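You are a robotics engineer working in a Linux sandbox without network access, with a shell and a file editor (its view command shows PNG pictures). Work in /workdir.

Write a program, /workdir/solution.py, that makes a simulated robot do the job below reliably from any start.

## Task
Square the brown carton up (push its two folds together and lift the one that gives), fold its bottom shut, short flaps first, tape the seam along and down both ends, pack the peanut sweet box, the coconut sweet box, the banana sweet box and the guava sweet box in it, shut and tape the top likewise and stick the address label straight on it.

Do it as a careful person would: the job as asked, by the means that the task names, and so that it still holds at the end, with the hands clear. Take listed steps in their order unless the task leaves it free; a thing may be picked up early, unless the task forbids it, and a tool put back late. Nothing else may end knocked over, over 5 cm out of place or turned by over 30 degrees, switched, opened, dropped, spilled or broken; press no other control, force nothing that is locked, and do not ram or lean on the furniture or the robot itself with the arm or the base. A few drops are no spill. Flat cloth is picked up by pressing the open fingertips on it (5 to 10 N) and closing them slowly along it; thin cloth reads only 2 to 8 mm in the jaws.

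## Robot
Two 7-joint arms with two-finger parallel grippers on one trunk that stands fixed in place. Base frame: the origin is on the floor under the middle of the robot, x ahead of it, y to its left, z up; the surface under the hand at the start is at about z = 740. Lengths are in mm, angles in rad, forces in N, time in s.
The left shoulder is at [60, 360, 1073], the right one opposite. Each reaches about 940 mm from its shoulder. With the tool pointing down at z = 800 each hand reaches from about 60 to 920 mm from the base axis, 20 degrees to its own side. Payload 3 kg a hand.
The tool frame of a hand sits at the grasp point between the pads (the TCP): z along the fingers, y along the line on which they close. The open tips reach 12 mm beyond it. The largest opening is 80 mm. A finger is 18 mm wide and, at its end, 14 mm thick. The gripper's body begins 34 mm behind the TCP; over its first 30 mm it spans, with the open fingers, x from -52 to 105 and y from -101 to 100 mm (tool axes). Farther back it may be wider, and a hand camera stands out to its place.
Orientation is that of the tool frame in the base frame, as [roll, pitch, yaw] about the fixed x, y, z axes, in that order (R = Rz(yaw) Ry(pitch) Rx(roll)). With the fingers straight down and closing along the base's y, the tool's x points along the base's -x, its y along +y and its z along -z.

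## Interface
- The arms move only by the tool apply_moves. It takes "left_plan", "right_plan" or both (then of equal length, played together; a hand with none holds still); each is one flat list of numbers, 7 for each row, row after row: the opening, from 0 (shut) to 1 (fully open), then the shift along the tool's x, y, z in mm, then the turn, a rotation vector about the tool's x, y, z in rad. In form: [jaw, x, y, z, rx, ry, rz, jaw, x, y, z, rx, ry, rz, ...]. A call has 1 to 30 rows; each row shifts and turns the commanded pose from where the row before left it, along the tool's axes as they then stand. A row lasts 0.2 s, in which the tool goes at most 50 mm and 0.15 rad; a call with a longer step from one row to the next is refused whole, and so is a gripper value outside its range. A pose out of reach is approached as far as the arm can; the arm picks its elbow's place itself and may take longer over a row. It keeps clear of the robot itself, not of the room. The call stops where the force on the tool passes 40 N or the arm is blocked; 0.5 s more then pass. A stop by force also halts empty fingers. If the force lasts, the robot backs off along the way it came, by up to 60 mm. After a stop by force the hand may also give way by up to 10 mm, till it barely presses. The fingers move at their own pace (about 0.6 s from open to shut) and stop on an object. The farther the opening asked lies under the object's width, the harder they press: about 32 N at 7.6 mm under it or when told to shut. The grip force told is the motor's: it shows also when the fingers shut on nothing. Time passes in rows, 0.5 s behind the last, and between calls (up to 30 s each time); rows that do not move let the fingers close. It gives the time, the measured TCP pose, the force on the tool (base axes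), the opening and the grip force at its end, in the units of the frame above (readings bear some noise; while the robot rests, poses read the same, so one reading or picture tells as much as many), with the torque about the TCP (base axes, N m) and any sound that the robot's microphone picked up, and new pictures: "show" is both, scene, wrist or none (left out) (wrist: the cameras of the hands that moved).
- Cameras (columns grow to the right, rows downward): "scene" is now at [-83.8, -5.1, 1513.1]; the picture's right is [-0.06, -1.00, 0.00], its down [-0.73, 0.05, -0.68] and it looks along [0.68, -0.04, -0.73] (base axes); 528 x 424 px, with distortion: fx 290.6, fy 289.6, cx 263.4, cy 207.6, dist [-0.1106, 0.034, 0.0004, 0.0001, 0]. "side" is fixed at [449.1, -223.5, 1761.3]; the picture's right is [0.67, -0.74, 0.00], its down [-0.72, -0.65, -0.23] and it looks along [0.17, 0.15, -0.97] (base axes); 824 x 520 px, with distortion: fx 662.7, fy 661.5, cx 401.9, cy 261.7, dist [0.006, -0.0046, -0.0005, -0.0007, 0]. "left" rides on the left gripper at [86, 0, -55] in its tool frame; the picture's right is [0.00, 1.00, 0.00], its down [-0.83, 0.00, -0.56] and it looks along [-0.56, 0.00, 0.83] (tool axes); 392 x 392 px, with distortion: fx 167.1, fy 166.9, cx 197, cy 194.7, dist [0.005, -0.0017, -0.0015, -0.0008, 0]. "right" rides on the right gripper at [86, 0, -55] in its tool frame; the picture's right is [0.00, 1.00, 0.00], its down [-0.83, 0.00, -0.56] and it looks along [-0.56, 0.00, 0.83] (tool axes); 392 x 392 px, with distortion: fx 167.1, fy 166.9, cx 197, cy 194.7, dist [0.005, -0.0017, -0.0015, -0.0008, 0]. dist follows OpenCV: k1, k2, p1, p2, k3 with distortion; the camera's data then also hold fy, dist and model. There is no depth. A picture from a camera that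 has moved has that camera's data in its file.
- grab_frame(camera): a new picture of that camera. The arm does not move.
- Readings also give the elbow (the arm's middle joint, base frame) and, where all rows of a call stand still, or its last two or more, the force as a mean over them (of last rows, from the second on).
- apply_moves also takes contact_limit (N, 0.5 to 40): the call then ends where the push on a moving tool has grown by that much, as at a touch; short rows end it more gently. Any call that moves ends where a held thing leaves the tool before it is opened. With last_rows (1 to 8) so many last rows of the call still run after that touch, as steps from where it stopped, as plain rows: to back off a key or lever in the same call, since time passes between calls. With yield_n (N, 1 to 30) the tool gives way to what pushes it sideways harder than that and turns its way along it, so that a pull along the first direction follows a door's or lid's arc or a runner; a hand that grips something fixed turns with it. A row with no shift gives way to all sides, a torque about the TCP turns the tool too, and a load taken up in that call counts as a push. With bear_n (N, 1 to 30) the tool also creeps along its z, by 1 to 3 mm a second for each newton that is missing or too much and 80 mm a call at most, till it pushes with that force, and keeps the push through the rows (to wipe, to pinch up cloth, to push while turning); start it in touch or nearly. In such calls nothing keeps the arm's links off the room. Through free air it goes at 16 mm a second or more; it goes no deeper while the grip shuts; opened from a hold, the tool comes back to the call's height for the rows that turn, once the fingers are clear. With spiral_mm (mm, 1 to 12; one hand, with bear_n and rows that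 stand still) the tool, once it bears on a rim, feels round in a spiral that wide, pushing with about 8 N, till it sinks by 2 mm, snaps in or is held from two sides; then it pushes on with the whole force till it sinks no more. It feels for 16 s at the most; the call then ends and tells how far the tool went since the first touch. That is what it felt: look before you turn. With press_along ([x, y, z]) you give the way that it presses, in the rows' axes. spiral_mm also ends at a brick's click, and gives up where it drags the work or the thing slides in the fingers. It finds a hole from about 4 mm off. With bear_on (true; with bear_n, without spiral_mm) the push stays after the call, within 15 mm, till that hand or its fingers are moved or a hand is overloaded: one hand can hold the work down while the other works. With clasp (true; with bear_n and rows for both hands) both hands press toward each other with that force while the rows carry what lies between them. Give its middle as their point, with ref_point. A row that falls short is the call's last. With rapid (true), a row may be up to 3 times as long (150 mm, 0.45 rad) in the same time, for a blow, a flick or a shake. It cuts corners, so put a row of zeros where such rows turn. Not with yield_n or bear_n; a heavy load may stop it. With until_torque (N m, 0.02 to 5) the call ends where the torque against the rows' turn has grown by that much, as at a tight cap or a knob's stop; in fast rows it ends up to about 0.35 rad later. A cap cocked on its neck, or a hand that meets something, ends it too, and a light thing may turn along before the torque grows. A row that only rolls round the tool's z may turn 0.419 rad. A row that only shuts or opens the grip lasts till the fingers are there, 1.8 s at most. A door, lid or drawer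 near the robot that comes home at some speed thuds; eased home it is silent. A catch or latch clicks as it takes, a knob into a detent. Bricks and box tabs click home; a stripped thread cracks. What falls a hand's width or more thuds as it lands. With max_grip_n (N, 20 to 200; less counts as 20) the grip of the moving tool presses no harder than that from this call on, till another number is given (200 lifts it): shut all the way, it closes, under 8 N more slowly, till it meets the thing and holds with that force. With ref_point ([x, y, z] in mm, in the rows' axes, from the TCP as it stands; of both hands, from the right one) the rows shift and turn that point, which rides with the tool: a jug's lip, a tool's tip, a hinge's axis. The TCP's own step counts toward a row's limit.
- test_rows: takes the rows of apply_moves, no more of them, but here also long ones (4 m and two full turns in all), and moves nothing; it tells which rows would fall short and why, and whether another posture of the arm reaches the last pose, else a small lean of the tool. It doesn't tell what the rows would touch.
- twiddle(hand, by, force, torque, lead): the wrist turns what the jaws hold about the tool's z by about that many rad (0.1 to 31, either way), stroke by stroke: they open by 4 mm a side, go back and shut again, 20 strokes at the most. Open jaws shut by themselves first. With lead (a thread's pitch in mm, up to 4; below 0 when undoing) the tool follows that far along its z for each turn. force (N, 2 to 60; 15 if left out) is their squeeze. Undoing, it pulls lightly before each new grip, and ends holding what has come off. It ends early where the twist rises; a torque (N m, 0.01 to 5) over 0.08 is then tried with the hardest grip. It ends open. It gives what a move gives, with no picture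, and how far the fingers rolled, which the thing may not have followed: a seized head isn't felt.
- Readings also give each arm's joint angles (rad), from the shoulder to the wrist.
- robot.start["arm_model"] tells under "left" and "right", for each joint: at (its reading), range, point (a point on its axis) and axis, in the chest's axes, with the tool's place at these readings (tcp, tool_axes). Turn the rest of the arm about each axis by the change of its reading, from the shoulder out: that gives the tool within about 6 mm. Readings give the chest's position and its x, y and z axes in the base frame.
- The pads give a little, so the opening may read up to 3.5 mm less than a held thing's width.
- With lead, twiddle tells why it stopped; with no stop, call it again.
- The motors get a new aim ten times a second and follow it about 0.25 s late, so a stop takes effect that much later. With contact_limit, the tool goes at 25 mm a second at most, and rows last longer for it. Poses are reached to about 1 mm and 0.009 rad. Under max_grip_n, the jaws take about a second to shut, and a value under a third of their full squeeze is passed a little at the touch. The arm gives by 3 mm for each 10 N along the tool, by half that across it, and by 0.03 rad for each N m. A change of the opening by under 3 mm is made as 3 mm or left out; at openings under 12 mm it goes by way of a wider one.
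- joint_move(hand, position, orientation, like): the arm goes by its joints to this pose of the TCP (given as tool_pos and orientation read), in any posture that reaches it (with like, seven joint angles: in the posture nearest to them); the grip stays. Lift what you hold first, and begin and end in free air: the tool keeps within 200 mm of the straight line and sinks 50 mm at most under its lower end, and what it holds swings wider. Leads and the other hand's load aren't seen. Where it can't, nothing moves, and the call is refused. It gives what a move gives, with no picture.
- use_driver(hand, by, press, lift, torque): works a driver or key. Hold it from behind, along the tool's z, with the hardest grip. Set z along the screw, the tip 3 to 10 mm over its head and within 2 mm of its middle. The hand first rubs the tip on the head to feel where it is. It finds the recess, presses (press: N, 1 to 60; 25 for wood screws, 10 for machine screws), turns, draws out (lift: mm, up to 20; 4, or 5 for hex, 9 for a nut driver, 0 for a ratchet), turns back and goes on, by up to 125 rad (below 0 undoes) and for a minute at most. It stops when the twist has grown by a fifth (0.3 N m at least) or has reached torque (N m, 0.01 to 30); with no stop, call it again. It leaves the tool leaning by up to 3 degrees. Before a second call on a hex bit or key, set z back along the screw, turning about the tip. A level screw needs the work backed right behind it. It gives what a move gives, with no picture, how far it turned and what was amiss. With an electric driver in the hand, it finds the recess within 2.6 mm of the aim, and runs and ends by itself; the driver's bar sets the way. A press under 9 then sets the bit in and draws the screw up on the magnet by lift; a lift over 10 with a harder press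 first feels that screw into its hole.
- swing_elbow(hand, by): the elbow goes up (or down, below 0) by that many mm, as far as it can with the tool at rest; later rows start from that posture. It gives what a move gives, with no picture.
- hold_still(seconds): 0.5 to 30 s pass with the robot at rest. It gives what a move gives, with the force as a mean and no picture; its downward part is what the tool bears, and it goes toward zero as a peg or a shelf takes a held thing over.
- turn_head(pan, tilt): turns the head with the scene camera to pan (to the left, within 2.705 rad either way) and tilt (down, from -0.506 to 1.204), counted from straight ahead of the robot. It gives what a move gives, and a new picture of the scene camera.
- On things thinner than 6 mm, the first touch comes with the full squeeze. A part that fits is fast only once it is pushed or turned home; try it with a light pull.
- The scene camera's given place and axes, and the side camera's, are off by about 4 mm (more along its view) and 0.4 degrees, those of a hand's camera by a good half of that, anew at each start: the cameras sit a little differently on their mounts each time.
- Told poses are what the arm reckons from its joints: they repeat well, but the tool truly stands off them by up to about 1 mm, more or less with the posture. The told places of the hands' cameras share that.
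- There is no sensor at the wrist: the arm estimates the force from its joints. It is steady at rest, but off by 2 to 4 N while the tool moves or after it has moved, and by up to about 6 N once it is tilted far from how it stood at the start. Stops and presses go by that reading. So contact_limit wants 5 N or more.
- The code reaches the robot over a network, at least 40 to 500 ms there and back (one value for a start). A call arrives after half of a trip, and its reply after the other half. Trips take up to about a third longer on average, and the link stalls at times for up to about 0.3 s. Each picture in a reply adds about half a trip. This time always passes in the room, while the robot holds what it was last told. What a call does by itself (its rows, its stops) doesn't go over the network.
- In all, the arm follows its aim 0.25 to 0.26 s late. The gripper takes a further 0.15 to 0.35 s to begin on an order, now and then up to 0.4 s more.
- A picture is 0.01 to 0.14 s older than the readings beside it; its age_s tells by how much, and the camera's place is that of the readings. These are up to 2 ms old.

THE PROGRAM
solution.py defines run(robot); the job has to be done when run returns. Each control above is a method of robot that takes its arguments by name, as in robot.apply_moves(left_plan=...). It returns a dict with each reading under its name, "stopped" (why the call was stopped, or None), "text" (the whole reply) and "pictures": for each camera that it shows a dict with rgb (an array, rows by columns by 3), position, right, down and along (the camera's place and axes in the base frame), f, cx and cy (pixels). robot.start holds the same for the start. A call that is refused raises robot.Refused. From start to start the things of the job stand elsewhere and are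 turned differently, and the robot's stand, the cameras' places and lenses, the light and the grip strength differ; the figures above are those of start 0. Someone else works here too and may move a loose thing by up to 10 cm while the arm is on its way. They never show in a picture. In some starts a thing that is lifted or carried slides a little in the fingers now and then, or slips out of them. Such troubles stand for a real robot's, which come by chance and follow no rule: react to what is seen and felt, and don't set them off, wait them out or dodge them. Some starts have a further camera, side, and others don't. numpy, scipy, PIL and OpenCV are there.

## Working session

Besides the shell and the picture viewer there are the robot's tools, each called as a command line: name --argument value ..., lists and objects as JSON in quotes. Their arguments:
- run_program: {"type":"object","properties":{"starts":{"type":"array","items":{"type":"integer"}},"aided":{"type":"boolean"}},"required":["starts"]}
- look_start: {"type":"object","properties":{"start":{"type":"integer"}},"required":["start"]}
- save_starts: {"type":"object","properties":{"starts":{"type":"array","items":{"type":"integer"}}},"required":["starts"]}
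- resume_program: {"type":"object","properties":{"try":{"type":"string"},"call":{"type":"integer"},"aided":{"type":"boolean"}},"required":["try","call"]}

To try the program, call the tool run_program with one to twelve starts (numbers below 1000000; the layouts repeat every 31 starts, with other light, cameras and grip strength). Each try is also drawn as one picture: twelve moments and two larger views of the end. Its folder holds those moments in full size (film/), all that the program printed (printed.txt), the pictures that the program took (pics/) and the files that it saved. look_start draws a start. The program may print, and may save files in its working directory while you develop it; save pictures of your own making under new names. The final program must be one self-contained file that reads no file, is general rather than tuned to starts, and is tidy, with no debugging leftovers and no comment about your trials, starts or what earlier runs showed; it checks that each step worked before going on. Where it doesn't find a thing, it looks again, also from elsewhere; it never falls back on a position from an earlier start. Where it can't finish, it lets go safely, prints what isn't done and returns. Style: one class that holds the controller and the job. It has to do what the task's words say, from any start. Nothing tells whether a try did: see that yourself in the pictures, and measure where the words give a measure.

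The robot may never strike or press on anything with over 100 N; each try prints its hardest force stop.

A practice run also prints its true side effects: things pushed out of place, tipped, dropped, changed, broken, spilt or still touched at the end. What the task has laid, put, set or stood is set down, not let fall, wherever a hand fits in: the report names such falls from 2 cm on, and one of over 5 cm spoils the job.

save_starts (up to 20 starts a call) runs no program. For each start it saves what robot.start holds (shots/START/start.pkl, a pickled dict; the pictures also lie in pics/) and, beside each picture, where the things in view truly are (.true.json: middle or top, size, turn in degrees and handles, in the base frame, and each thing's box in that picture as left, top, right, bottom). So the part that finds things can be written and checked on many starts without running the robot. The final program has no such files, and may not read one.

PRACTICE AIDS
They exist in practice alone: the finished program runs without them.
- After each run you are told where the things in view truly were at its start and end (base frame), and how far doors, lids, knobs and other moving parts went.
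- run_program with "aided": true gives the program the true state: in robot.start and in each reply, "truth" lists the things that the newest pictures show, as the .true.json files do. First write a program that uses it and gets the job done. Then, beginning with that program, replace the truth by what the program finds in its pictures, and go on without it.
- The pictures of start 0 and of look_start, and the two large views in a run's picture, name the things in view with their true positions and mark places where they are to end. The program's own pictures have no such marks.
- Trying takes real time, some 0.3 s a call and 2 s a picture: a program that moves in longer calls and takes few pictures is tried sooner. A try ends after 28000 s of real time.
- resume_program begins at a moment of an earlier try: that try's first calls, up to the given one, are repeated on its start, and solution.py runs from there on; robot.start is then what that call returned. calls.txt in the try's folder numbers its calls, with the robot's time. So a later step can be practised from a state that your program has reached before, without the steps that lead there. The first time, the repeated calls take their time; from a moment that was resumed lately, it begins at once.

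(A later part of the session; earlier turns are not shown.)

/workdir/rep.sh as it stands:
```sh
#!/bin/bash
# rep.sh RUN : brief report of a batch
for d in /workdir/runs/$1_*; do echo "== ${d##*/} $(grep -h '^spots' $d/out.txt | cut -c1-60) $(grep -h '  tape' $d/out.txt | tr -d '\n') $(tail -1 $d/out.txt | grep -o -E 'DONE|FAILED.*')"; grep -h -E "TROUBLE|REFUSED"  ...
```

```bash
cd /workdir; ./rep.sh 109 3 | cut -c1-190; grep -E "see (gun|flat)" runs/109_start123/out.txt | head -14 | cut -c1-110
```

```text
== 109_start112 spots [ 606. -280.] [ 596. -165.] edge 496.0 []   tape True rrrrrrrrrrrrrrs  tape True rrrrrrrrrrrrrs DONE
== 109_start115 spots [ 581. -200.] [ 565. -195.] edge 396.0 []   tape True rrrrrrrrrrrrrrrs  tape True rrrrrrrrrrrrrs DONE
TROUBLE 742 take_label:1600<lay_label:1606 the label is not between the fingers
== 109_start122 spots [ 666. -240.] [ 641. -120.] edge 556.0 []   tape True rrrrrrrrrrrrrrs  tape True rrrrrrrrrrrrrrrs DONE
TROUBLE 66 confirm:784<take_sweet:1472 the peanut has been moved
TROUBLE 381 put_gun_down:1321<tape:1381 row 13 (right hand): the held thing left the tool
TROUBLE 562 take_sweet:1479<pack:1552 row 6 (left hand): the held thing left the tool
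== 109_start123   FAILED survey
TROUBLE 40 find:774<survey:792 the flat cannot be seen clearly
TROUBLE 95 find:774<survey:791 the gun cannot be seen clearly
TROUBLE 150 find:774<survey:791 the gun cannot be seen clearly
== 109_start124 spots [ 612. -300.] [ 567. -195.] edge 452.0 []  FAILED tape
TROUBLE 422 bring_gun:1256<fetch_gun:1267 the tape gun does not slide
TROUBLE 488 pull_clear:936<slide_gun:1209 there is no room to take the gun
TROUBLE 516 pull_clear:936<slide_gun:1209 there is no room to take the gun
== 109_start127 spots [ 614. -300.] [ 589. -180.] edge 504.0 ['banana']   tape False rrrrrrrrrrrrr  tape True rrrrrrrrrrrrrrrs  tape True rrrrrrrrrrrrrrrs DONE
TROUBLE 341 tape:1388<persist:1668 the tape does not come off the gun
TROUBLE 418 take_gun:1292<take_gun:1788 row 5 (right hand): the held thing left the tool
== 109_start128 spots [ 575. -160.] [ 555. -210.] edge 440.0 []   tape True rrrrrrrrrrrrrs  tape True rrrrrrrrrrrrrrs DONE
== 109_start131 spots [ 593. -240.] [ 565. -195.] edge 408.0 []   tape True rrrrrrrrrrrrrrs  tape True rrrrrrrrrrrrrrs FAILED return_gun2
TROUBLE 656 put_gun_down:1321<tape:1381 row 7 (right hand): the held thing left the tool
TROUBLE 688 pull_clear:936<slide_gun:1209 there is no room to take the gun
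TROUBLE 713 pull_clear:936<slide_gun:1209 there is no room to take the gun
== 109_start132 spots [ 602. -320.] [ 607. -150.] edge 492.0 ['peanut', 'ban   tape True rrrrrrrrrrrrrrs  tape True rrrrrrrrrrrrrrs DONE
TROUBLE 48 take_sweet:1473<set_aside:1505 row 9 (left hand): the force on the tool changed by as much as was asked; the commanded pose now lies on the
== 109_start133 spots [ 633. -200.] [ 633. -120.] edge 548.0 []   tape True rrrrrrrrrrrrrrs  tape True rrrrrrrrrrrrrs DONE
== 109_start148 spots [ 440. -120.] [ 505. -195.] edge 240.0 ['peanut', 'ban   tape True rrrrrrrrrrrrrrs  tape True rrrrrrrrrrrrrrrs DONE
TROUBLE 492 confirm:784<take_sweet:1474 the peanut has been moved
== 109_start150 spots [ 440. -300.] [ 505. -210.] edge 252.0 ['banana']   tape True rrrrrrrrrrrrrrrs  tape True rrrrrrrrrrrrrs DONE
TROUBLE 129 square_up:1008<persist:1668 row 17 (left hand): force at 40 N 
TROUBLE 158 drag:905<drag_carton:919 row 7 (right hand): the force on the tool changed by as much as was asked; the commanded pose now lies on the row
TROUBLE 273 bear:526<drag:910 row 8 (right hand): force at 40 N 
  #9 see flat True 0.94 [ 583.7 -350.6] -57.6 
  #9 see gun True 0.83 [ 604.1 -640.1] 7.6 err [ 1.1 -8.1] 0.6
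  #12 see gun True 0.77 [ 605.  -635.2] 6.8 err [ 2.  -3.2] -0.2
  #15 see flat False -1.00 [ 583.7 -350.6] -57.6 
  #19 see flat True 0.95 [ 583.4 -350.8] -57.9 
  #22 see flat False -1.00 [ 583.4 -350.8] -57.9 
  #26 see flat True 0.95 [ 583.2 -350.8] -57.9 
  #29 see flat False -1.00 [ 583.2 -350.8] -57.9 
  #33 see flat True 0.95 [ 583.1 -350.7] -57.9 
  #36 see flat False -1.00 [ 583.1 -350.7] -57.9 
  #40 see flat True 0.95 [ 583.1 -350.7] -57.9 
  #67 see flat True 0.94 [ 583.  -350.7] -57.9 
  #67 see gun True 0.83 [ 604.1 -640.2] 7.6 err [ 1.1 -8.2] 0.6
  #70 see gun False -0.31 [ 604.1 -640.2] 7.6 err [ 1.1 -8.2] 0.6
```

```bash
cd /workdir; for r in 124 131; do echo == $r; grep -E "see gun|MOVED red|TROUBLE|fit_on_edge|confirm.*gun" runs/109_start$r/out.txt | cut -c1-150 | head -34; done
```

```text
== 124
  #9 see gun True 0.76 [ 798.8 -597.3] 5.6 
  #12 see gun True 0.93 [ 807.9 -605.4] 5.8 err [ 5.9 -2.4] -0.2
  #272 see gun True 0.94 [ 804.1 -604.1] 6.1 err [ 2.1 -1.1] 0.1
  #275 see gun True 0.93 [ 804.2 -603.8] 6.1 err [ 2.2 -0.8] 0.1
  #280 confirm:782<drag:907 gun [-2.9  1.   0.2] 1.00
  MOVED red tape gun [ 803. -603.  769.]@409.8 -> [ 765. -671.  769.]@413.1 yaw 6.0 tilt 0
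  #297 see gun True 0.93 [ 764.4 -673.5] 6.2 err [ 1.4 -1.5] 0.2
  #302 confirm:782<drag:907 gun [-2.   2.   0.1] 1.00
  MOVED red tape gun [ 764. -673.  769.]@436.4 -> [ 725. -702.  769.]@438.9 yaw 6.0 tilt 0
  #323 see gun True 0.95 [ 725.  -702.4] 5.9 err [ 1.  -1.4] -0.1
  #328 confirm:782<drag:907 gun [-1.6  1.9  0.5] 0.99
  MOVED red tape gun [ 724. -701.  769.]@460.0 -> [ 702. -728.  769.]@462.1 yaw 6.0 tilt 0
  #345 see gun True 0.96 [ 702.9 -728.5] 6.2 err [ 1.9 -0.5] 0.2
  #350 confirm:782<drag:907 gun [-1.3  2.1  0.2] 0.99
  MOVED red tape gun [ 701. -728.  769.]@481.8 -> [ 675. -747.  769.]@483.9 yaw 6.0 tilt 0
  #365 see gun True 0.94 [ 675.4 -748.4] 6.1 err [ 2.4 -1.4] 0.1
  #370 confirm:782<drag:907 gun [-2.5  1.9  0.2] 1.00
  MOVED red tape gun [ 673. -747.  769.]@504.8 -> [ 646. -769.  769.]@506.9 yaw 6.0 tilt 0
  #387 see gun True 0.94 [ 646.8 -770.1] 5.9 err [ 0.8 -1.1] -0.1
  #392 confirm:782<drag:907 gun [-1.4  2.5  0.4] 1.00
  MOVED red tape gun [ 646. -769.  769.]@526.7 -> [ 615. -784.  769.]@528.8 yaw 6.0 tilt 0
  #405 see gun True 0.95 [ 615.8 -784.8] 6.2 err [ 1.8 -0.8] 0.2
  #410 confirm:782<drag:907 gun [-2.   2.4  0. ] 0.99
  MOVED red tape gun [ 615. -784.  769.]@549.5 -> [ 585. -798.  769.]@551.6 yaw 6.0 tilt 0
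TROUBLE 422 bring_gun:1256<fetch_gun:1267 the tape gun does not slide
  #448 see gun True 0.93 [ 583.8 -800. ] 6.2 err [ 1.8 -1. ] 0.2
  #453 confirm:782<drag:907 gun [-1.8  2.5  0.2] 0.99
  MOVED red tape gun [ 582. -799.  769.]@598.4 -> [ 535. -800.  769.]@600.9 yaw 6.0 tilt 0
  #468 see gun True 0.93 [ 533.7 -800.3] 6.2 err [ 1.7 -1.3] 0.2
  #473 confirm:782<drag:907 gun [-1.7  1.9  0.4] 0.99
  MOVED red tape gun [ 532. -800.  769.]@623.1 -> [ 489. -780.  769.]@625.6 yaw 6.0 tilt 0
  #488 see gun True 0.92 [ 488.8 -780.2] 6.3 err [ 0.8 -0.2] 0.3
TROUBLE 488 pull_clear:936<slide_gun:1209 there is no room to take the gun
  #516 see gun True 0.91 [ 489.4 -780.4] 6.1 err [ 1.4 -0.4] 0.1
== 131
  #9 see gun True 0.86 [ 735.1 -565.2] 14.0 
  #12 see gun True 0.93 [ 722.7 -564.2] 13.5 err [-0.3 -0.2] 0.5
  #234 see gun True 0.93 [ 724.1 -564.6] 13.3 err [ 1.1 -0.6] 0.3
  #249 confirm:782<grip_gun:1178 gun [-2.8  0.3  0.1] 0.96
  #252 confirm:782<grip_gun:1180 gun [1.  2.1 0.5] 0.98
  MOVED red tape gun [ 682. -503.  825.]@441.5 -> [ 724. -566.  770.]@444.4 yaw 13.0 tilt 0
  #332 see gun True 0.93 [ 725.1 -566.4] 13.2 err [ 1.1 -0.4] 0.2
  #577 see gun True 0.93 [ 725.1 -566.8] 13.1 err [ 1.1 -0.8] 0.1
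  #591 confirm:782<grip_gun:1178 gun [-1.9  0.5  0.2] 0.97
  #594 confirm:782<grip_gun:1180 gun [1.8 1.9 0.5] 0.98
TROUBLE 656 put_gun_down:1321<tape:1381 stopped in row 7 (right hand): the held thing left the tool
  MOVED red tape gun [ 453. -195. 1064.]@909.5 -> [ 895. -308.  769.]@933.7 yaw 137.0 tilt 0
  #681 fit_on_edge:711<recognise:700 gun [ 854.5 -341.   110.2] 0.33
  #681 fit_on_edge:711<recognise:700 gun [ 888.4 -324.6  157.2] 0.75
  #681 see gun False 0.75 [ 725.1 -566.8] 13.1 err [-169.9 -258.8] -33.9
  #685 fit_on_edge:711<recognise:700 gun [ 873.1 -276.6  190.9] 0.80
  #685 fit_on_edge:711<recognise:700 gun [ 888.8 -261.3  192.1] 0.68
  #685 see gun True 0.68 [ 888.8 -261.3] -167.9 err [-6.2 46.7] -34.9
  #688 see gun True 0.87 [ 894.7 -305. ] 136.5 err [-0.3  3. ] -0.5
TROUBLE 688 pull_clear:936<slide_gun:1209 there is no room to take the gun
  #713 see gun True 0.90 [ 894.6 -305.5] 136.9 err [-0.4  2.5] -0.1
TROUBLE 713 pull_clear:936<slide_gun:1209 there is no room to take the gun
  #739 see gun True 0.90 [ 894.4 -305.5] 136.4 err [-0.6  2.5] -0.6
TROUBLE 739 pull_clear:936<slide_gun:1209 there is no room to take the gun
  #765 see gun True 0.90 [ 894.7 -305.5] 136.6 err [-0.3  2.5] -0.4
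TROUBLE 765 pull_clear:936<slide_gun:1209 there is no room to take the gun
  #791 see gun True 0.90 [ 894.3 -305.5] 136.8 err [-0.7  2.5] -0.2
TROUBLE 791 pull_clear:936<slide_gun:1209 there is no room to take the gun
```

```bash
cd /workdir; ls; wc -l src/*
```

```text
__pycache__
aid.py
data.py
dev.py
dry.py
exp
kin.py
last.sh
lay.py
layouts.pkl
laytab.py
lib.py
m4.py
m5.py
mk
mk.sh
mock.py
mont.py
off.py
pic.py
pics
rep.sh
runs
shots
sim.py
simall.sh
solution.py
src
src_old
start0
t1.py
v
vis.py
  229 src/a_head.py
  154 src/a_see.py
  193 src/c_motion.py
  262 src/d_look.py
  253 src/d_square.py
  299 src/e_flaps.py
   46 src/f_late.py
  127 src/g_pack.py
   84 src/h_label.py
   35 src/y_run.py
    4 src/z_tail.py
 1686 total
```

```bash
cd /workdir; cat src/a_head.py src/a_see.py
```

```text
"""Square, close, tape, pack and label a carton with two arms.

Lengths are in mm, forces in N and angles in degrees; poses are 4 x 4 matrices in the base frame.
"""
from contextlib import suppress
from functools import partial
from itertools import product
from types import SimpleNamespace

import cv2
import numpy as np
from scipy.ndimage import binary_erosion, binary_fill_holes
from scipy.optimize import minimize
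from scipy.spatial.transform import Rotation

HANDS = ('left', 'right')
SIDE = {'left': 1, 'right': -1}
X, Y, UP = np.eye(3)
TABLE = 740.0

# How far an arm gives for each newton, the push that ends a careful approach, and how often a step is tried.
GIVE, TOUCH, TRIES = 0.3, 10, 5

# The carton: half its inner length and width, the board, the flaps and their hinges' distance from its middle.
HALF_LENGTH, HALF_WIDTH, BOARD, FLAP = 105.0, 75.0, 3.5, 76.0
LONG_HINGE, SHORT_HINGE = 51.0, 47.0
LID = LONG_HINGE + BOARD / 2
FLAT, SHUT = (360, 250, 8), (217, 157, 109)

# Squaring up: the fingertips that lift the fold and press on the tube, and how far the carton slides to the right.
HOOK, THUMB, CARRY = np.array([-9, -40, 12]), np.array([-9, 40, 12]), 127

# The tape gun in its own frame: the roller's middle and radius, and where the handle is taken.
ROLLER, ROLLER_RADIUS, GUN_GRIP = np.array([141.4, -49.6, 0.0]), 12.3, (-40, -17.5, 7)
GUN_HEIGHT, HUB, HANDLE = TABLE + 29, (35.5, 11, 27), ((127, 20, 26), (-87.5, -17, 0))

# The gun may come to rest on an edge, on its tail and its roller or its roll: what then points up in its frame, and that frame's height.
GUN_ON_EDGE = (((0.115, 0.993, 0), TABLE + 45), ((0.37, -0.93, 0), TABLE + 49.5))

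LABEL, FEEDER = (100, 64), (118, 120, 75)
SWEETS = {'peanut': (85, 52, 38), 'coconut': (80, 55, 34), 'banana': (88, 48, 30), 'guava': (75, 50, 36)}
PACKING_PITCH, ASIDE_PITCHES = {'peanut': -28, 'coconut': -28, 'banana': 0, 'guava': 0}, (0, 16, 28)

# The boxes that the gun, the label on its feeder and the carton fill, in their own frames: middle and size.
PARTS = {'gun': {'gun': ((70, -30, 0), (168, 66, 58)), 'roll': ((37, 12, 0), (104, 104, 58)), 'handle': ((-85, -17.5, 0), (136, 24, 36))},
         'label': {'label': ((0, 0, 0), (*LABEL, 2)), 'feeder': ((33, 0, -FEEDER[2] / 2), FEEDER)},
         'flat': {'flat': ((0, 0, 4), FLAT)},
         'carton': {'carton': ((0, 0, 90), (225, 165, 180)), 'flaps': ((0, 0, 135), (215, 275, 65))}}

# Colours relative to the table's: the hues they lie between and their least strength.
COLOURS = {'card': (-72, -28, 0.24), 'gun': (-20, 14, 0.5), 'handle': (-25, 25, 0.3), 'peanut': (-92, -66, 0.7),
           'coconut': (125, 180, 0.28), 'banana': (-150, -98, 0.33), 'guava': (4, 40, 0.33),
           'cream': (-105, -70, 0.27), 'brown': (-70, -20, 0.55), 'tape': (-75, -15, 0.38)}
BANDS = {'peanut': 'brown', 'coconut': 'white', 'banana': 'cream', 'guava': 'white'}

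# How far an arm's housing swings out round its shoulder, and the usual joint angles of the parked arms in rad.
SHOULDER = 135
POSTURE = {'left': [0.0, -0.5, 0.0, 2.6, 0.0, 1.05, 0.0], 'right': [-0.4, -0.45, 0.0, 2.55, 0.0, 1.05, -0.4]}

# The hand's body, block, camera and wrist as boxes in the tool frame.
HAND_PARTS = [((-20, -102, -60), (20, 102, -35)), ((-30, -102, -105), (30, 102, -60)), ((-53, -16, -84), (-30, 16, -46)),
              ((30, -20, -83), (108, 20, -46)), ((-45, -45, -250), (45, 45, -115)), ((-20, -100, -160), (20, -45, -120))]


class Trouble(Exception):
    """A step did not work."""


def vec(*values):
    return np.array(values, float)


def first(entry):
    return entry[0]


def unit(v):
    return np.asarray(v, float) / np.linalg.norm(v)


def sin(degrees):
    return np.sin(np.radians(degrees))


def cos(degrees):
    return np.cos(np.radians(degrees))


def wrap(degrees, period=360):
    return (degrees + period / 2) % period - period / 2


def heading(v):
    return np.degrees(np.arctan2(v[1], v[0]))


def spin(axis, degrees):
    return cv2.Rodrigues(np.radians(degrees) * np.asarray(axis, float))[0]


def aim(z, x):
    """The orientation with this z axis and its x axis as near to x as can be."""
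    z = unit(z)
    x = unit(x - z * (x @ z))
    return np.column_stack([x, np.cross(z, x), z])


def tool(yaw=0.0, pitch=0.0):
    """The fingers pointing down and pitched toward the heading yaw, the camera behind them."""
    return spin(UP, yaw) @ spin(Y, -pitch) @ aim(-UP, -X)


def pose(point, orientation=np.eye(3)):
    frame = np.eye(4)
    frame[:3, :3], frame[:3, 3] = orientation, point
    return frame


def place(frame, points):
    return np.asarray(points, float) @ frame[:3, :3].T + frame[:3, 3]


def shift(frame, by):
    return pose(frame[:3, 3] + by, frame[:3, :3])


def turn_about(frame, point, axis, degrees):
    rotation = spin(axis, degrees)
    return pose(point + rotation @ (frame[:3, 3] - point), rotation @ frame[:3, :3])


def turn_between(a, b):
    return Rotation.from_matrix(a[:3, :3].T @ b[:3, :3]).as_rotvec()


def offset(a, b):
    """The distance and the angle between two frames."""
    return np.linalg.norm(a[:3, 3] - b[:3, 3]), np.degrees(np.linalg.norm(turn_between(a, b)))


def yaw_of(frame):
    """The heading of a tool's pose once its fingers are swung straight down."""
    swing = Rotation.align_vectors([-UP], [frame[:3, 2]])[0]
    return heading(swing.apply(-frame[:3, 0]))


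def wrist_yaw(hand, yaw):
    """A tool's heading, counted within the range through which the hand's wrist turns."""
    return wrap(yaw + 45 * SIDE[hand]) - 45 * SIDE[hand]


def shoulder(hand):
    return vec(60, 360 * SIDE[hand], 1073)


def slack(hand, frame):
    """How much farther the arm could stretch in this pose of its tool."""
    back = shoulder(hand) - place(frame, (0, 0, -210))
    return 715 - np.linalg.norm(back - 88 * unit(back - frame[:3, 2] * (back @ frame[:3, 2])))


def lattice(low, high, pitch=14):
    """Points spread over the faces of a box."""
    axes = [np.linspace(a, b, int(np.ceil((b - a) / pitch)) + 1) for a, b in zip(low, high)]
    points = np.stack(np.meshgrid(*axes), -1).reshape(-1, 3)
    return points[((points == low) | (points == high)).any(1)]


def footprint(frame, length, width):
    """Points that fill a rectangle on the table."""
    xs, ys = (np.linspace(-half, half, int(half // 14) + 2) for half in (length / 2, width / 2))
    return place(level(*frame[:2, 3], heading(frame[:3, 0]), TABLE + 10), [(x, y, 0) for x in xs for y in ys])


def finger_points(jaw):
    return vec(*[(x, side * (40 * jaw + y), z) for x in (-9, 0, 9) for side in (-1, 1)
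                 for z, thickness in ((12, 14), (0, 16), (-12, 19), (-24, 24), (-35, 26)) for y in (0, thickness)])


def box_distance(points, frame, size):
    """How far the nearest of the points lies outside a box; below zero inside it."""
    beyond = np.abs((points - frame[:3, 3]) @ frame[:3, :3]) - np.divide(size, 2)
    return (np.linalg.norm(np.maximum(beyond, 0), axis=-1) + np.minimum(beyond.max(-1), 0)).min()


def parts_of(name, frame):
    """The boxes, as frame and size, that a thing fills at this place."""
    parts = {name: ((0, 0, 0), SWEETS[name])} if name in SWEETS else PARTS[name]
    return {part: (frame @ pose(middle), size) for part, (middle, size) in parts.items()}


def outline_of(name, pitch=20):
    """Points on the faces of a thing, in its own frame."""
    return np.vstack([place(frame, lattice(-vec(*size) / 2, vec(*size) / 2, pitch)) for frame, size in parts_of(name, np.eye(4)).values()])


def sweep(frames, points):
    return np.vstack([place(frame, points) for frame in frames])


def names_of(name):
    return list(PARTS.get(name, [name]))


def touching(orientation, point, normal, gap=0.0):
    """The tool's pose in which the fingertips just meet, at this point, a face with this outward normal."""
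    tips = vec(*[(x, y, 12) for x in (-9, 9) for y in (-13 - gap / 2, 13 + gap / 2)]) @ orientation.T
    depth = tips @ normal
    return pose(point - tips[depth < depth.min() + 1.5].mean(0), orientation)


def on_flap(hinge, inward, angle, radius):
    """A point on the outer face of a flap that is folded inward by angle, and that face's normal."""
    normal = sin(angle) * UP - cos(angle) * inward
    return hinge + radius * (cos(angle) * UP + sin(angle) * inward) + BOARD / 2 * normal, normal


def look_pose(point, yaw, lean, distance):
    """The tool's pose in which its camera sees point, clear of the fingers, along a line that leans toward yaw."""
    orientation = tool(yaw, lean - 12)
    return pose(point - distance * tool(yaw, lean)[:, 2] - orientation @ vec(86, 0, -55), orientation)


def gun_frame(roller, down, travel):
    """The gun's frame with its roller at this point, pointing along down and taping along travel."""
    y = -aim(down, travel)[:, 0]
    axes = np.column_stack([unit(down), y, np.cross(unit(down), y)])
    return pose(roller - axes @ ROLLER, axes)

def ramp(value, middle, width):
    return np.clip((value - middle) / width + 0.5, 0, 1)


def corners(size, middle=(0, 0, 0)):
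    return vec(*[(x, y, z) for x in (-0.5, 0.5) for y in (-0.5, 0.5) for z in (-0.5, 0.5)]) * size + middle


def level(x, y, yaw, z=TABLE):
    return pose((x, y, z), spin(UP, yaw))


def numbers_of(frame):
    """The place and the heading of a level frame."""
    return vec(*frame[:2, 3], heading(frame[:3, 0]))


def project(view, points):
    """The pixels of points and their depths."""
    image = points @ view.matrix[:, :3].T + view.matrix[:, 3]
    return image[..., :2] / np.maximum(image[..., 2:], 15), image[..., 2]


def from_above(view, image, xs, ys, z):
    """An image of the view redrawn on a level grid, rows along x and columns along y."""
    grid = np.stack(np.broadcast_arrays(xs[:, None], ys[None], z), -1)
    return cv2.remap(np.float32(image * view.seen), np.float32(project(view, grid)[0]), None, cv2.INTER_LINEAR)


def in_sight(view, shape):
    """The share of a shape's corners that the view shows."""
    columns, rows = np.int32(project(view, np.vstack(shape))[0]).T
    inside = (columns >= 0) & (columns < view.seen.shape[1]) & (rows >= 0) & (rows < view.seen.shape[0])
    return view.seen[rows[inside], columns[inside]].sum() / len(rows)


def colour(view, name):
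    """How much each pixel shows the named colour, from 0 to 1."""
    if name == 'white':
        return ramp(view.light, 0.42, 0.25) * (1 - ramp(view.strength, 0.4, 0.15))
    if name in ('dark', 'black'):
        return 1 - ramp(view.light, -0.4 if name == 'dark' else -0.6, 0.25)
    if name == 'table':
        return (1 - ramp(view.strength, 0.09, 0.05)) * (1 - ramp(np.abs(view.light), 0.4, 0.15))
    low, high, least = COLOURS[name]
    return ramp(view.hue, low, 6) * (1 - ramp(view.hue, high, 6)) * ramp(view.strength, least, 0.6 * least)


def evidence(view, names):
    """From 1 where a pixel shows one of the colours to -1 where it shows none; 0 where it is hidden."""
    shown = np.max([colour(view, name) for name in names], 0)
    shown = cv2.morphologyEx(shown, cv2.MORPH_CLOSE, np.ones((3, 3), np.uint8))
    if 'card' in names:
        shown = np.maximum(shown, binary_erosion(binary_fill_holes(shown > 0.5)))
    return (2 * shown - 1) * view.seen


def outline_score(views, images, shapes, margin):
    """A function that sums the views' images inside the outline of a shape (convex sets of points) near these shapes."""
    around = np.vstack([part + margin * way for shape in shapes for part in shape for way in (X, -X, Y, -Y)])
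    crops = []
    for view, image in zip(views, images):
        pixels = project(view, around)[0]
        low, high = np.clip([pixels.min(0) - 3, pixels.max(0) + 4], 0, view.seen.shape[::-1]).astype(int)
        if (high - low).min() > 4:
            zoom = int(np.clip(420 // (high - low).max(), 1, 4))
            crop = np.float32(image[low[1]:high[1], low[0]:high[0]])
            crops.append((view, low - 0.5 + 0.5 / zoom, zoom, cv2.resize(crop, None, fx=zoom, fy=zoom)))

    def score(shape):
        total = 0.0
        for view, origin, zoom, crop in crops:
            mask = np.zeros(crop.shape, np.uint8)
            for part in shape:
                pixels = (project(view, part)[0] - origin) * zoom * 16
                cv2.fillConvexPoly(mask, cv2.convexHull(np.int32(np.round(pixels))), 1, shift=4)
            total += cv2.mean(crop, mask)[0] * cv2.countNonZero(mask) / zoom ** 2
        return total

    return score


def agreement(views, images, shape):
    """The mean of the images over what the views show of a shape."""
    seen = outline_score(views, [view.seen for view in views], [shape], 5)(shape)
    return outline_score(views, images, [shape], 5)(shape) / max(seen, 30)


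def fit(views, names, shape, starts, steps, margin=35):
    """The numbers with which shape best matches the colours, searched from the best starts, and the match, up to 1."""
    starts, steps, images = np.array(starts, float), np.array(steps, float), [evidence(view, names) for view in views]
    score = outline_score(views, images, [shape(*start) for start in starts], margin)

    def improve(numbers, scale):
        simplex = np.vstack([numbers / steps, numbers / steps + scale * np.eye(len(steps))])
        options = {'initial_simplex': simplex, 'xatol': 0.03 * scale, 'fatol': np.inf, 'maxfev': 70 * len(steps)}
        found = minimize(lambda scaled: -score(shape(*scaled * steps)), simplex[0], method='Nelder-Mead', options=options)
        return found.x * steps, -found.fun

    starts = sorted(starts, key=lambda start: -score(shape(*start)))[:3]
    best = max((improve(start, 1) for start in starts), key=lambda found: found[1])[0]
    best = improve(improve(best, -0.6)[0], 0.3)[0]
    return best, agreement(views, images, shape(*best))


def box_shape(size, z):
    return lambda x, y, yaw: [place(level(x, y, yaw, z), corners(size))]


def gun_shape(x, y, yaw):
    """The red parts of the lying tape gun: its handle and the hub of its roll."""
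    hub = HUB + vec(*[(35 * cos(angle), 35 * sin(angle), -1) for angle in range(0, 360, 20)])
    return [place(level(x, y, yaw, GUN_HEIGHT), part) for part in (corners(*HANDLE), hub)]


def on_edge(rest, x, y, yaw):
    """The frame of the gun in one of its ways to rest on an edge."""
    return level(x, y, yaw, rest[1]) @ pose((0, 0, 0), aim(rest[0], X).T)


def gun_body(frame):
    """The gun's handle, its roll, and its roller with the tape that runs to it."""
    rim = vec(*[(cos(angle), sin(angle), side) for angle in range(0, 360, 20) for side in (-1, 1)])
    roll = (*HUB[:2], 1) + rim * (52, 52, 25)
    return [place(frame, part) for part in (corners(*HANDLE), roll, np.vstack([ROLLER + rim * (12, 12, 24), roll[4:6]]))]


def tube_shape(x, y, yaw, angle):
    """The carton lying open on a long wall, its short walls at angle to the table."""
    lean = HALF_WIDTH * cos(angle)
    section = [(side * (HALF_LENGTH + BOARD) + top * lean, BOARD + (top + 1) * HALF_WIDTH * sin(angle) + top * BOARD)
               for side in (-1, 1) for top in (-1, 1)]
    return [place(level(x, y, yaw), [(along, end * (LONG_HINGE + FLAP), z) for along, z in section for end in (-1, 1)])]


def carton_shape(height):
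    """The standing carton with its middle at this height and its upper flaps folded inward by their angles."""
    outer = vec(HALF_LENGTH + BOARD, HALF_WIDTH + BOARD, 0)
    body = corners(2 * outer + (height - TABLE + LONG_HINGE) * UP, (TABLE - height + LONG_HINGE) / 2 * UP)

    def shape(x, y, yaw, left=0, right=0, near=0, far=0):
        parts = [body]
        for outward, angle, hinge in ((Y, left, LONG_HINGE), (-Y, right, LONG_HINGE), (-X, near, SHORT_HINGE), (X, far, SHORT_HINGE)):
            root = outward * (outer - BOARD / 2) + hinge * UP
            edge = np.cross(UP, outward) * (outer - BOARD - 1)
            angle = min(angle, 90)
            tip, normal = FLAP * (cos(angle) * UP - sin(angle) * outward), sin(angle) * UP + cos(angle) * outward
            parts.append(root + tip / 2 + corners((1, 2, BOARD)) @ vec(tip, edge, normal))
        frame = level(x, y, yaw, height)
        return [place(frame, part) for part in parts]

    return shape
```

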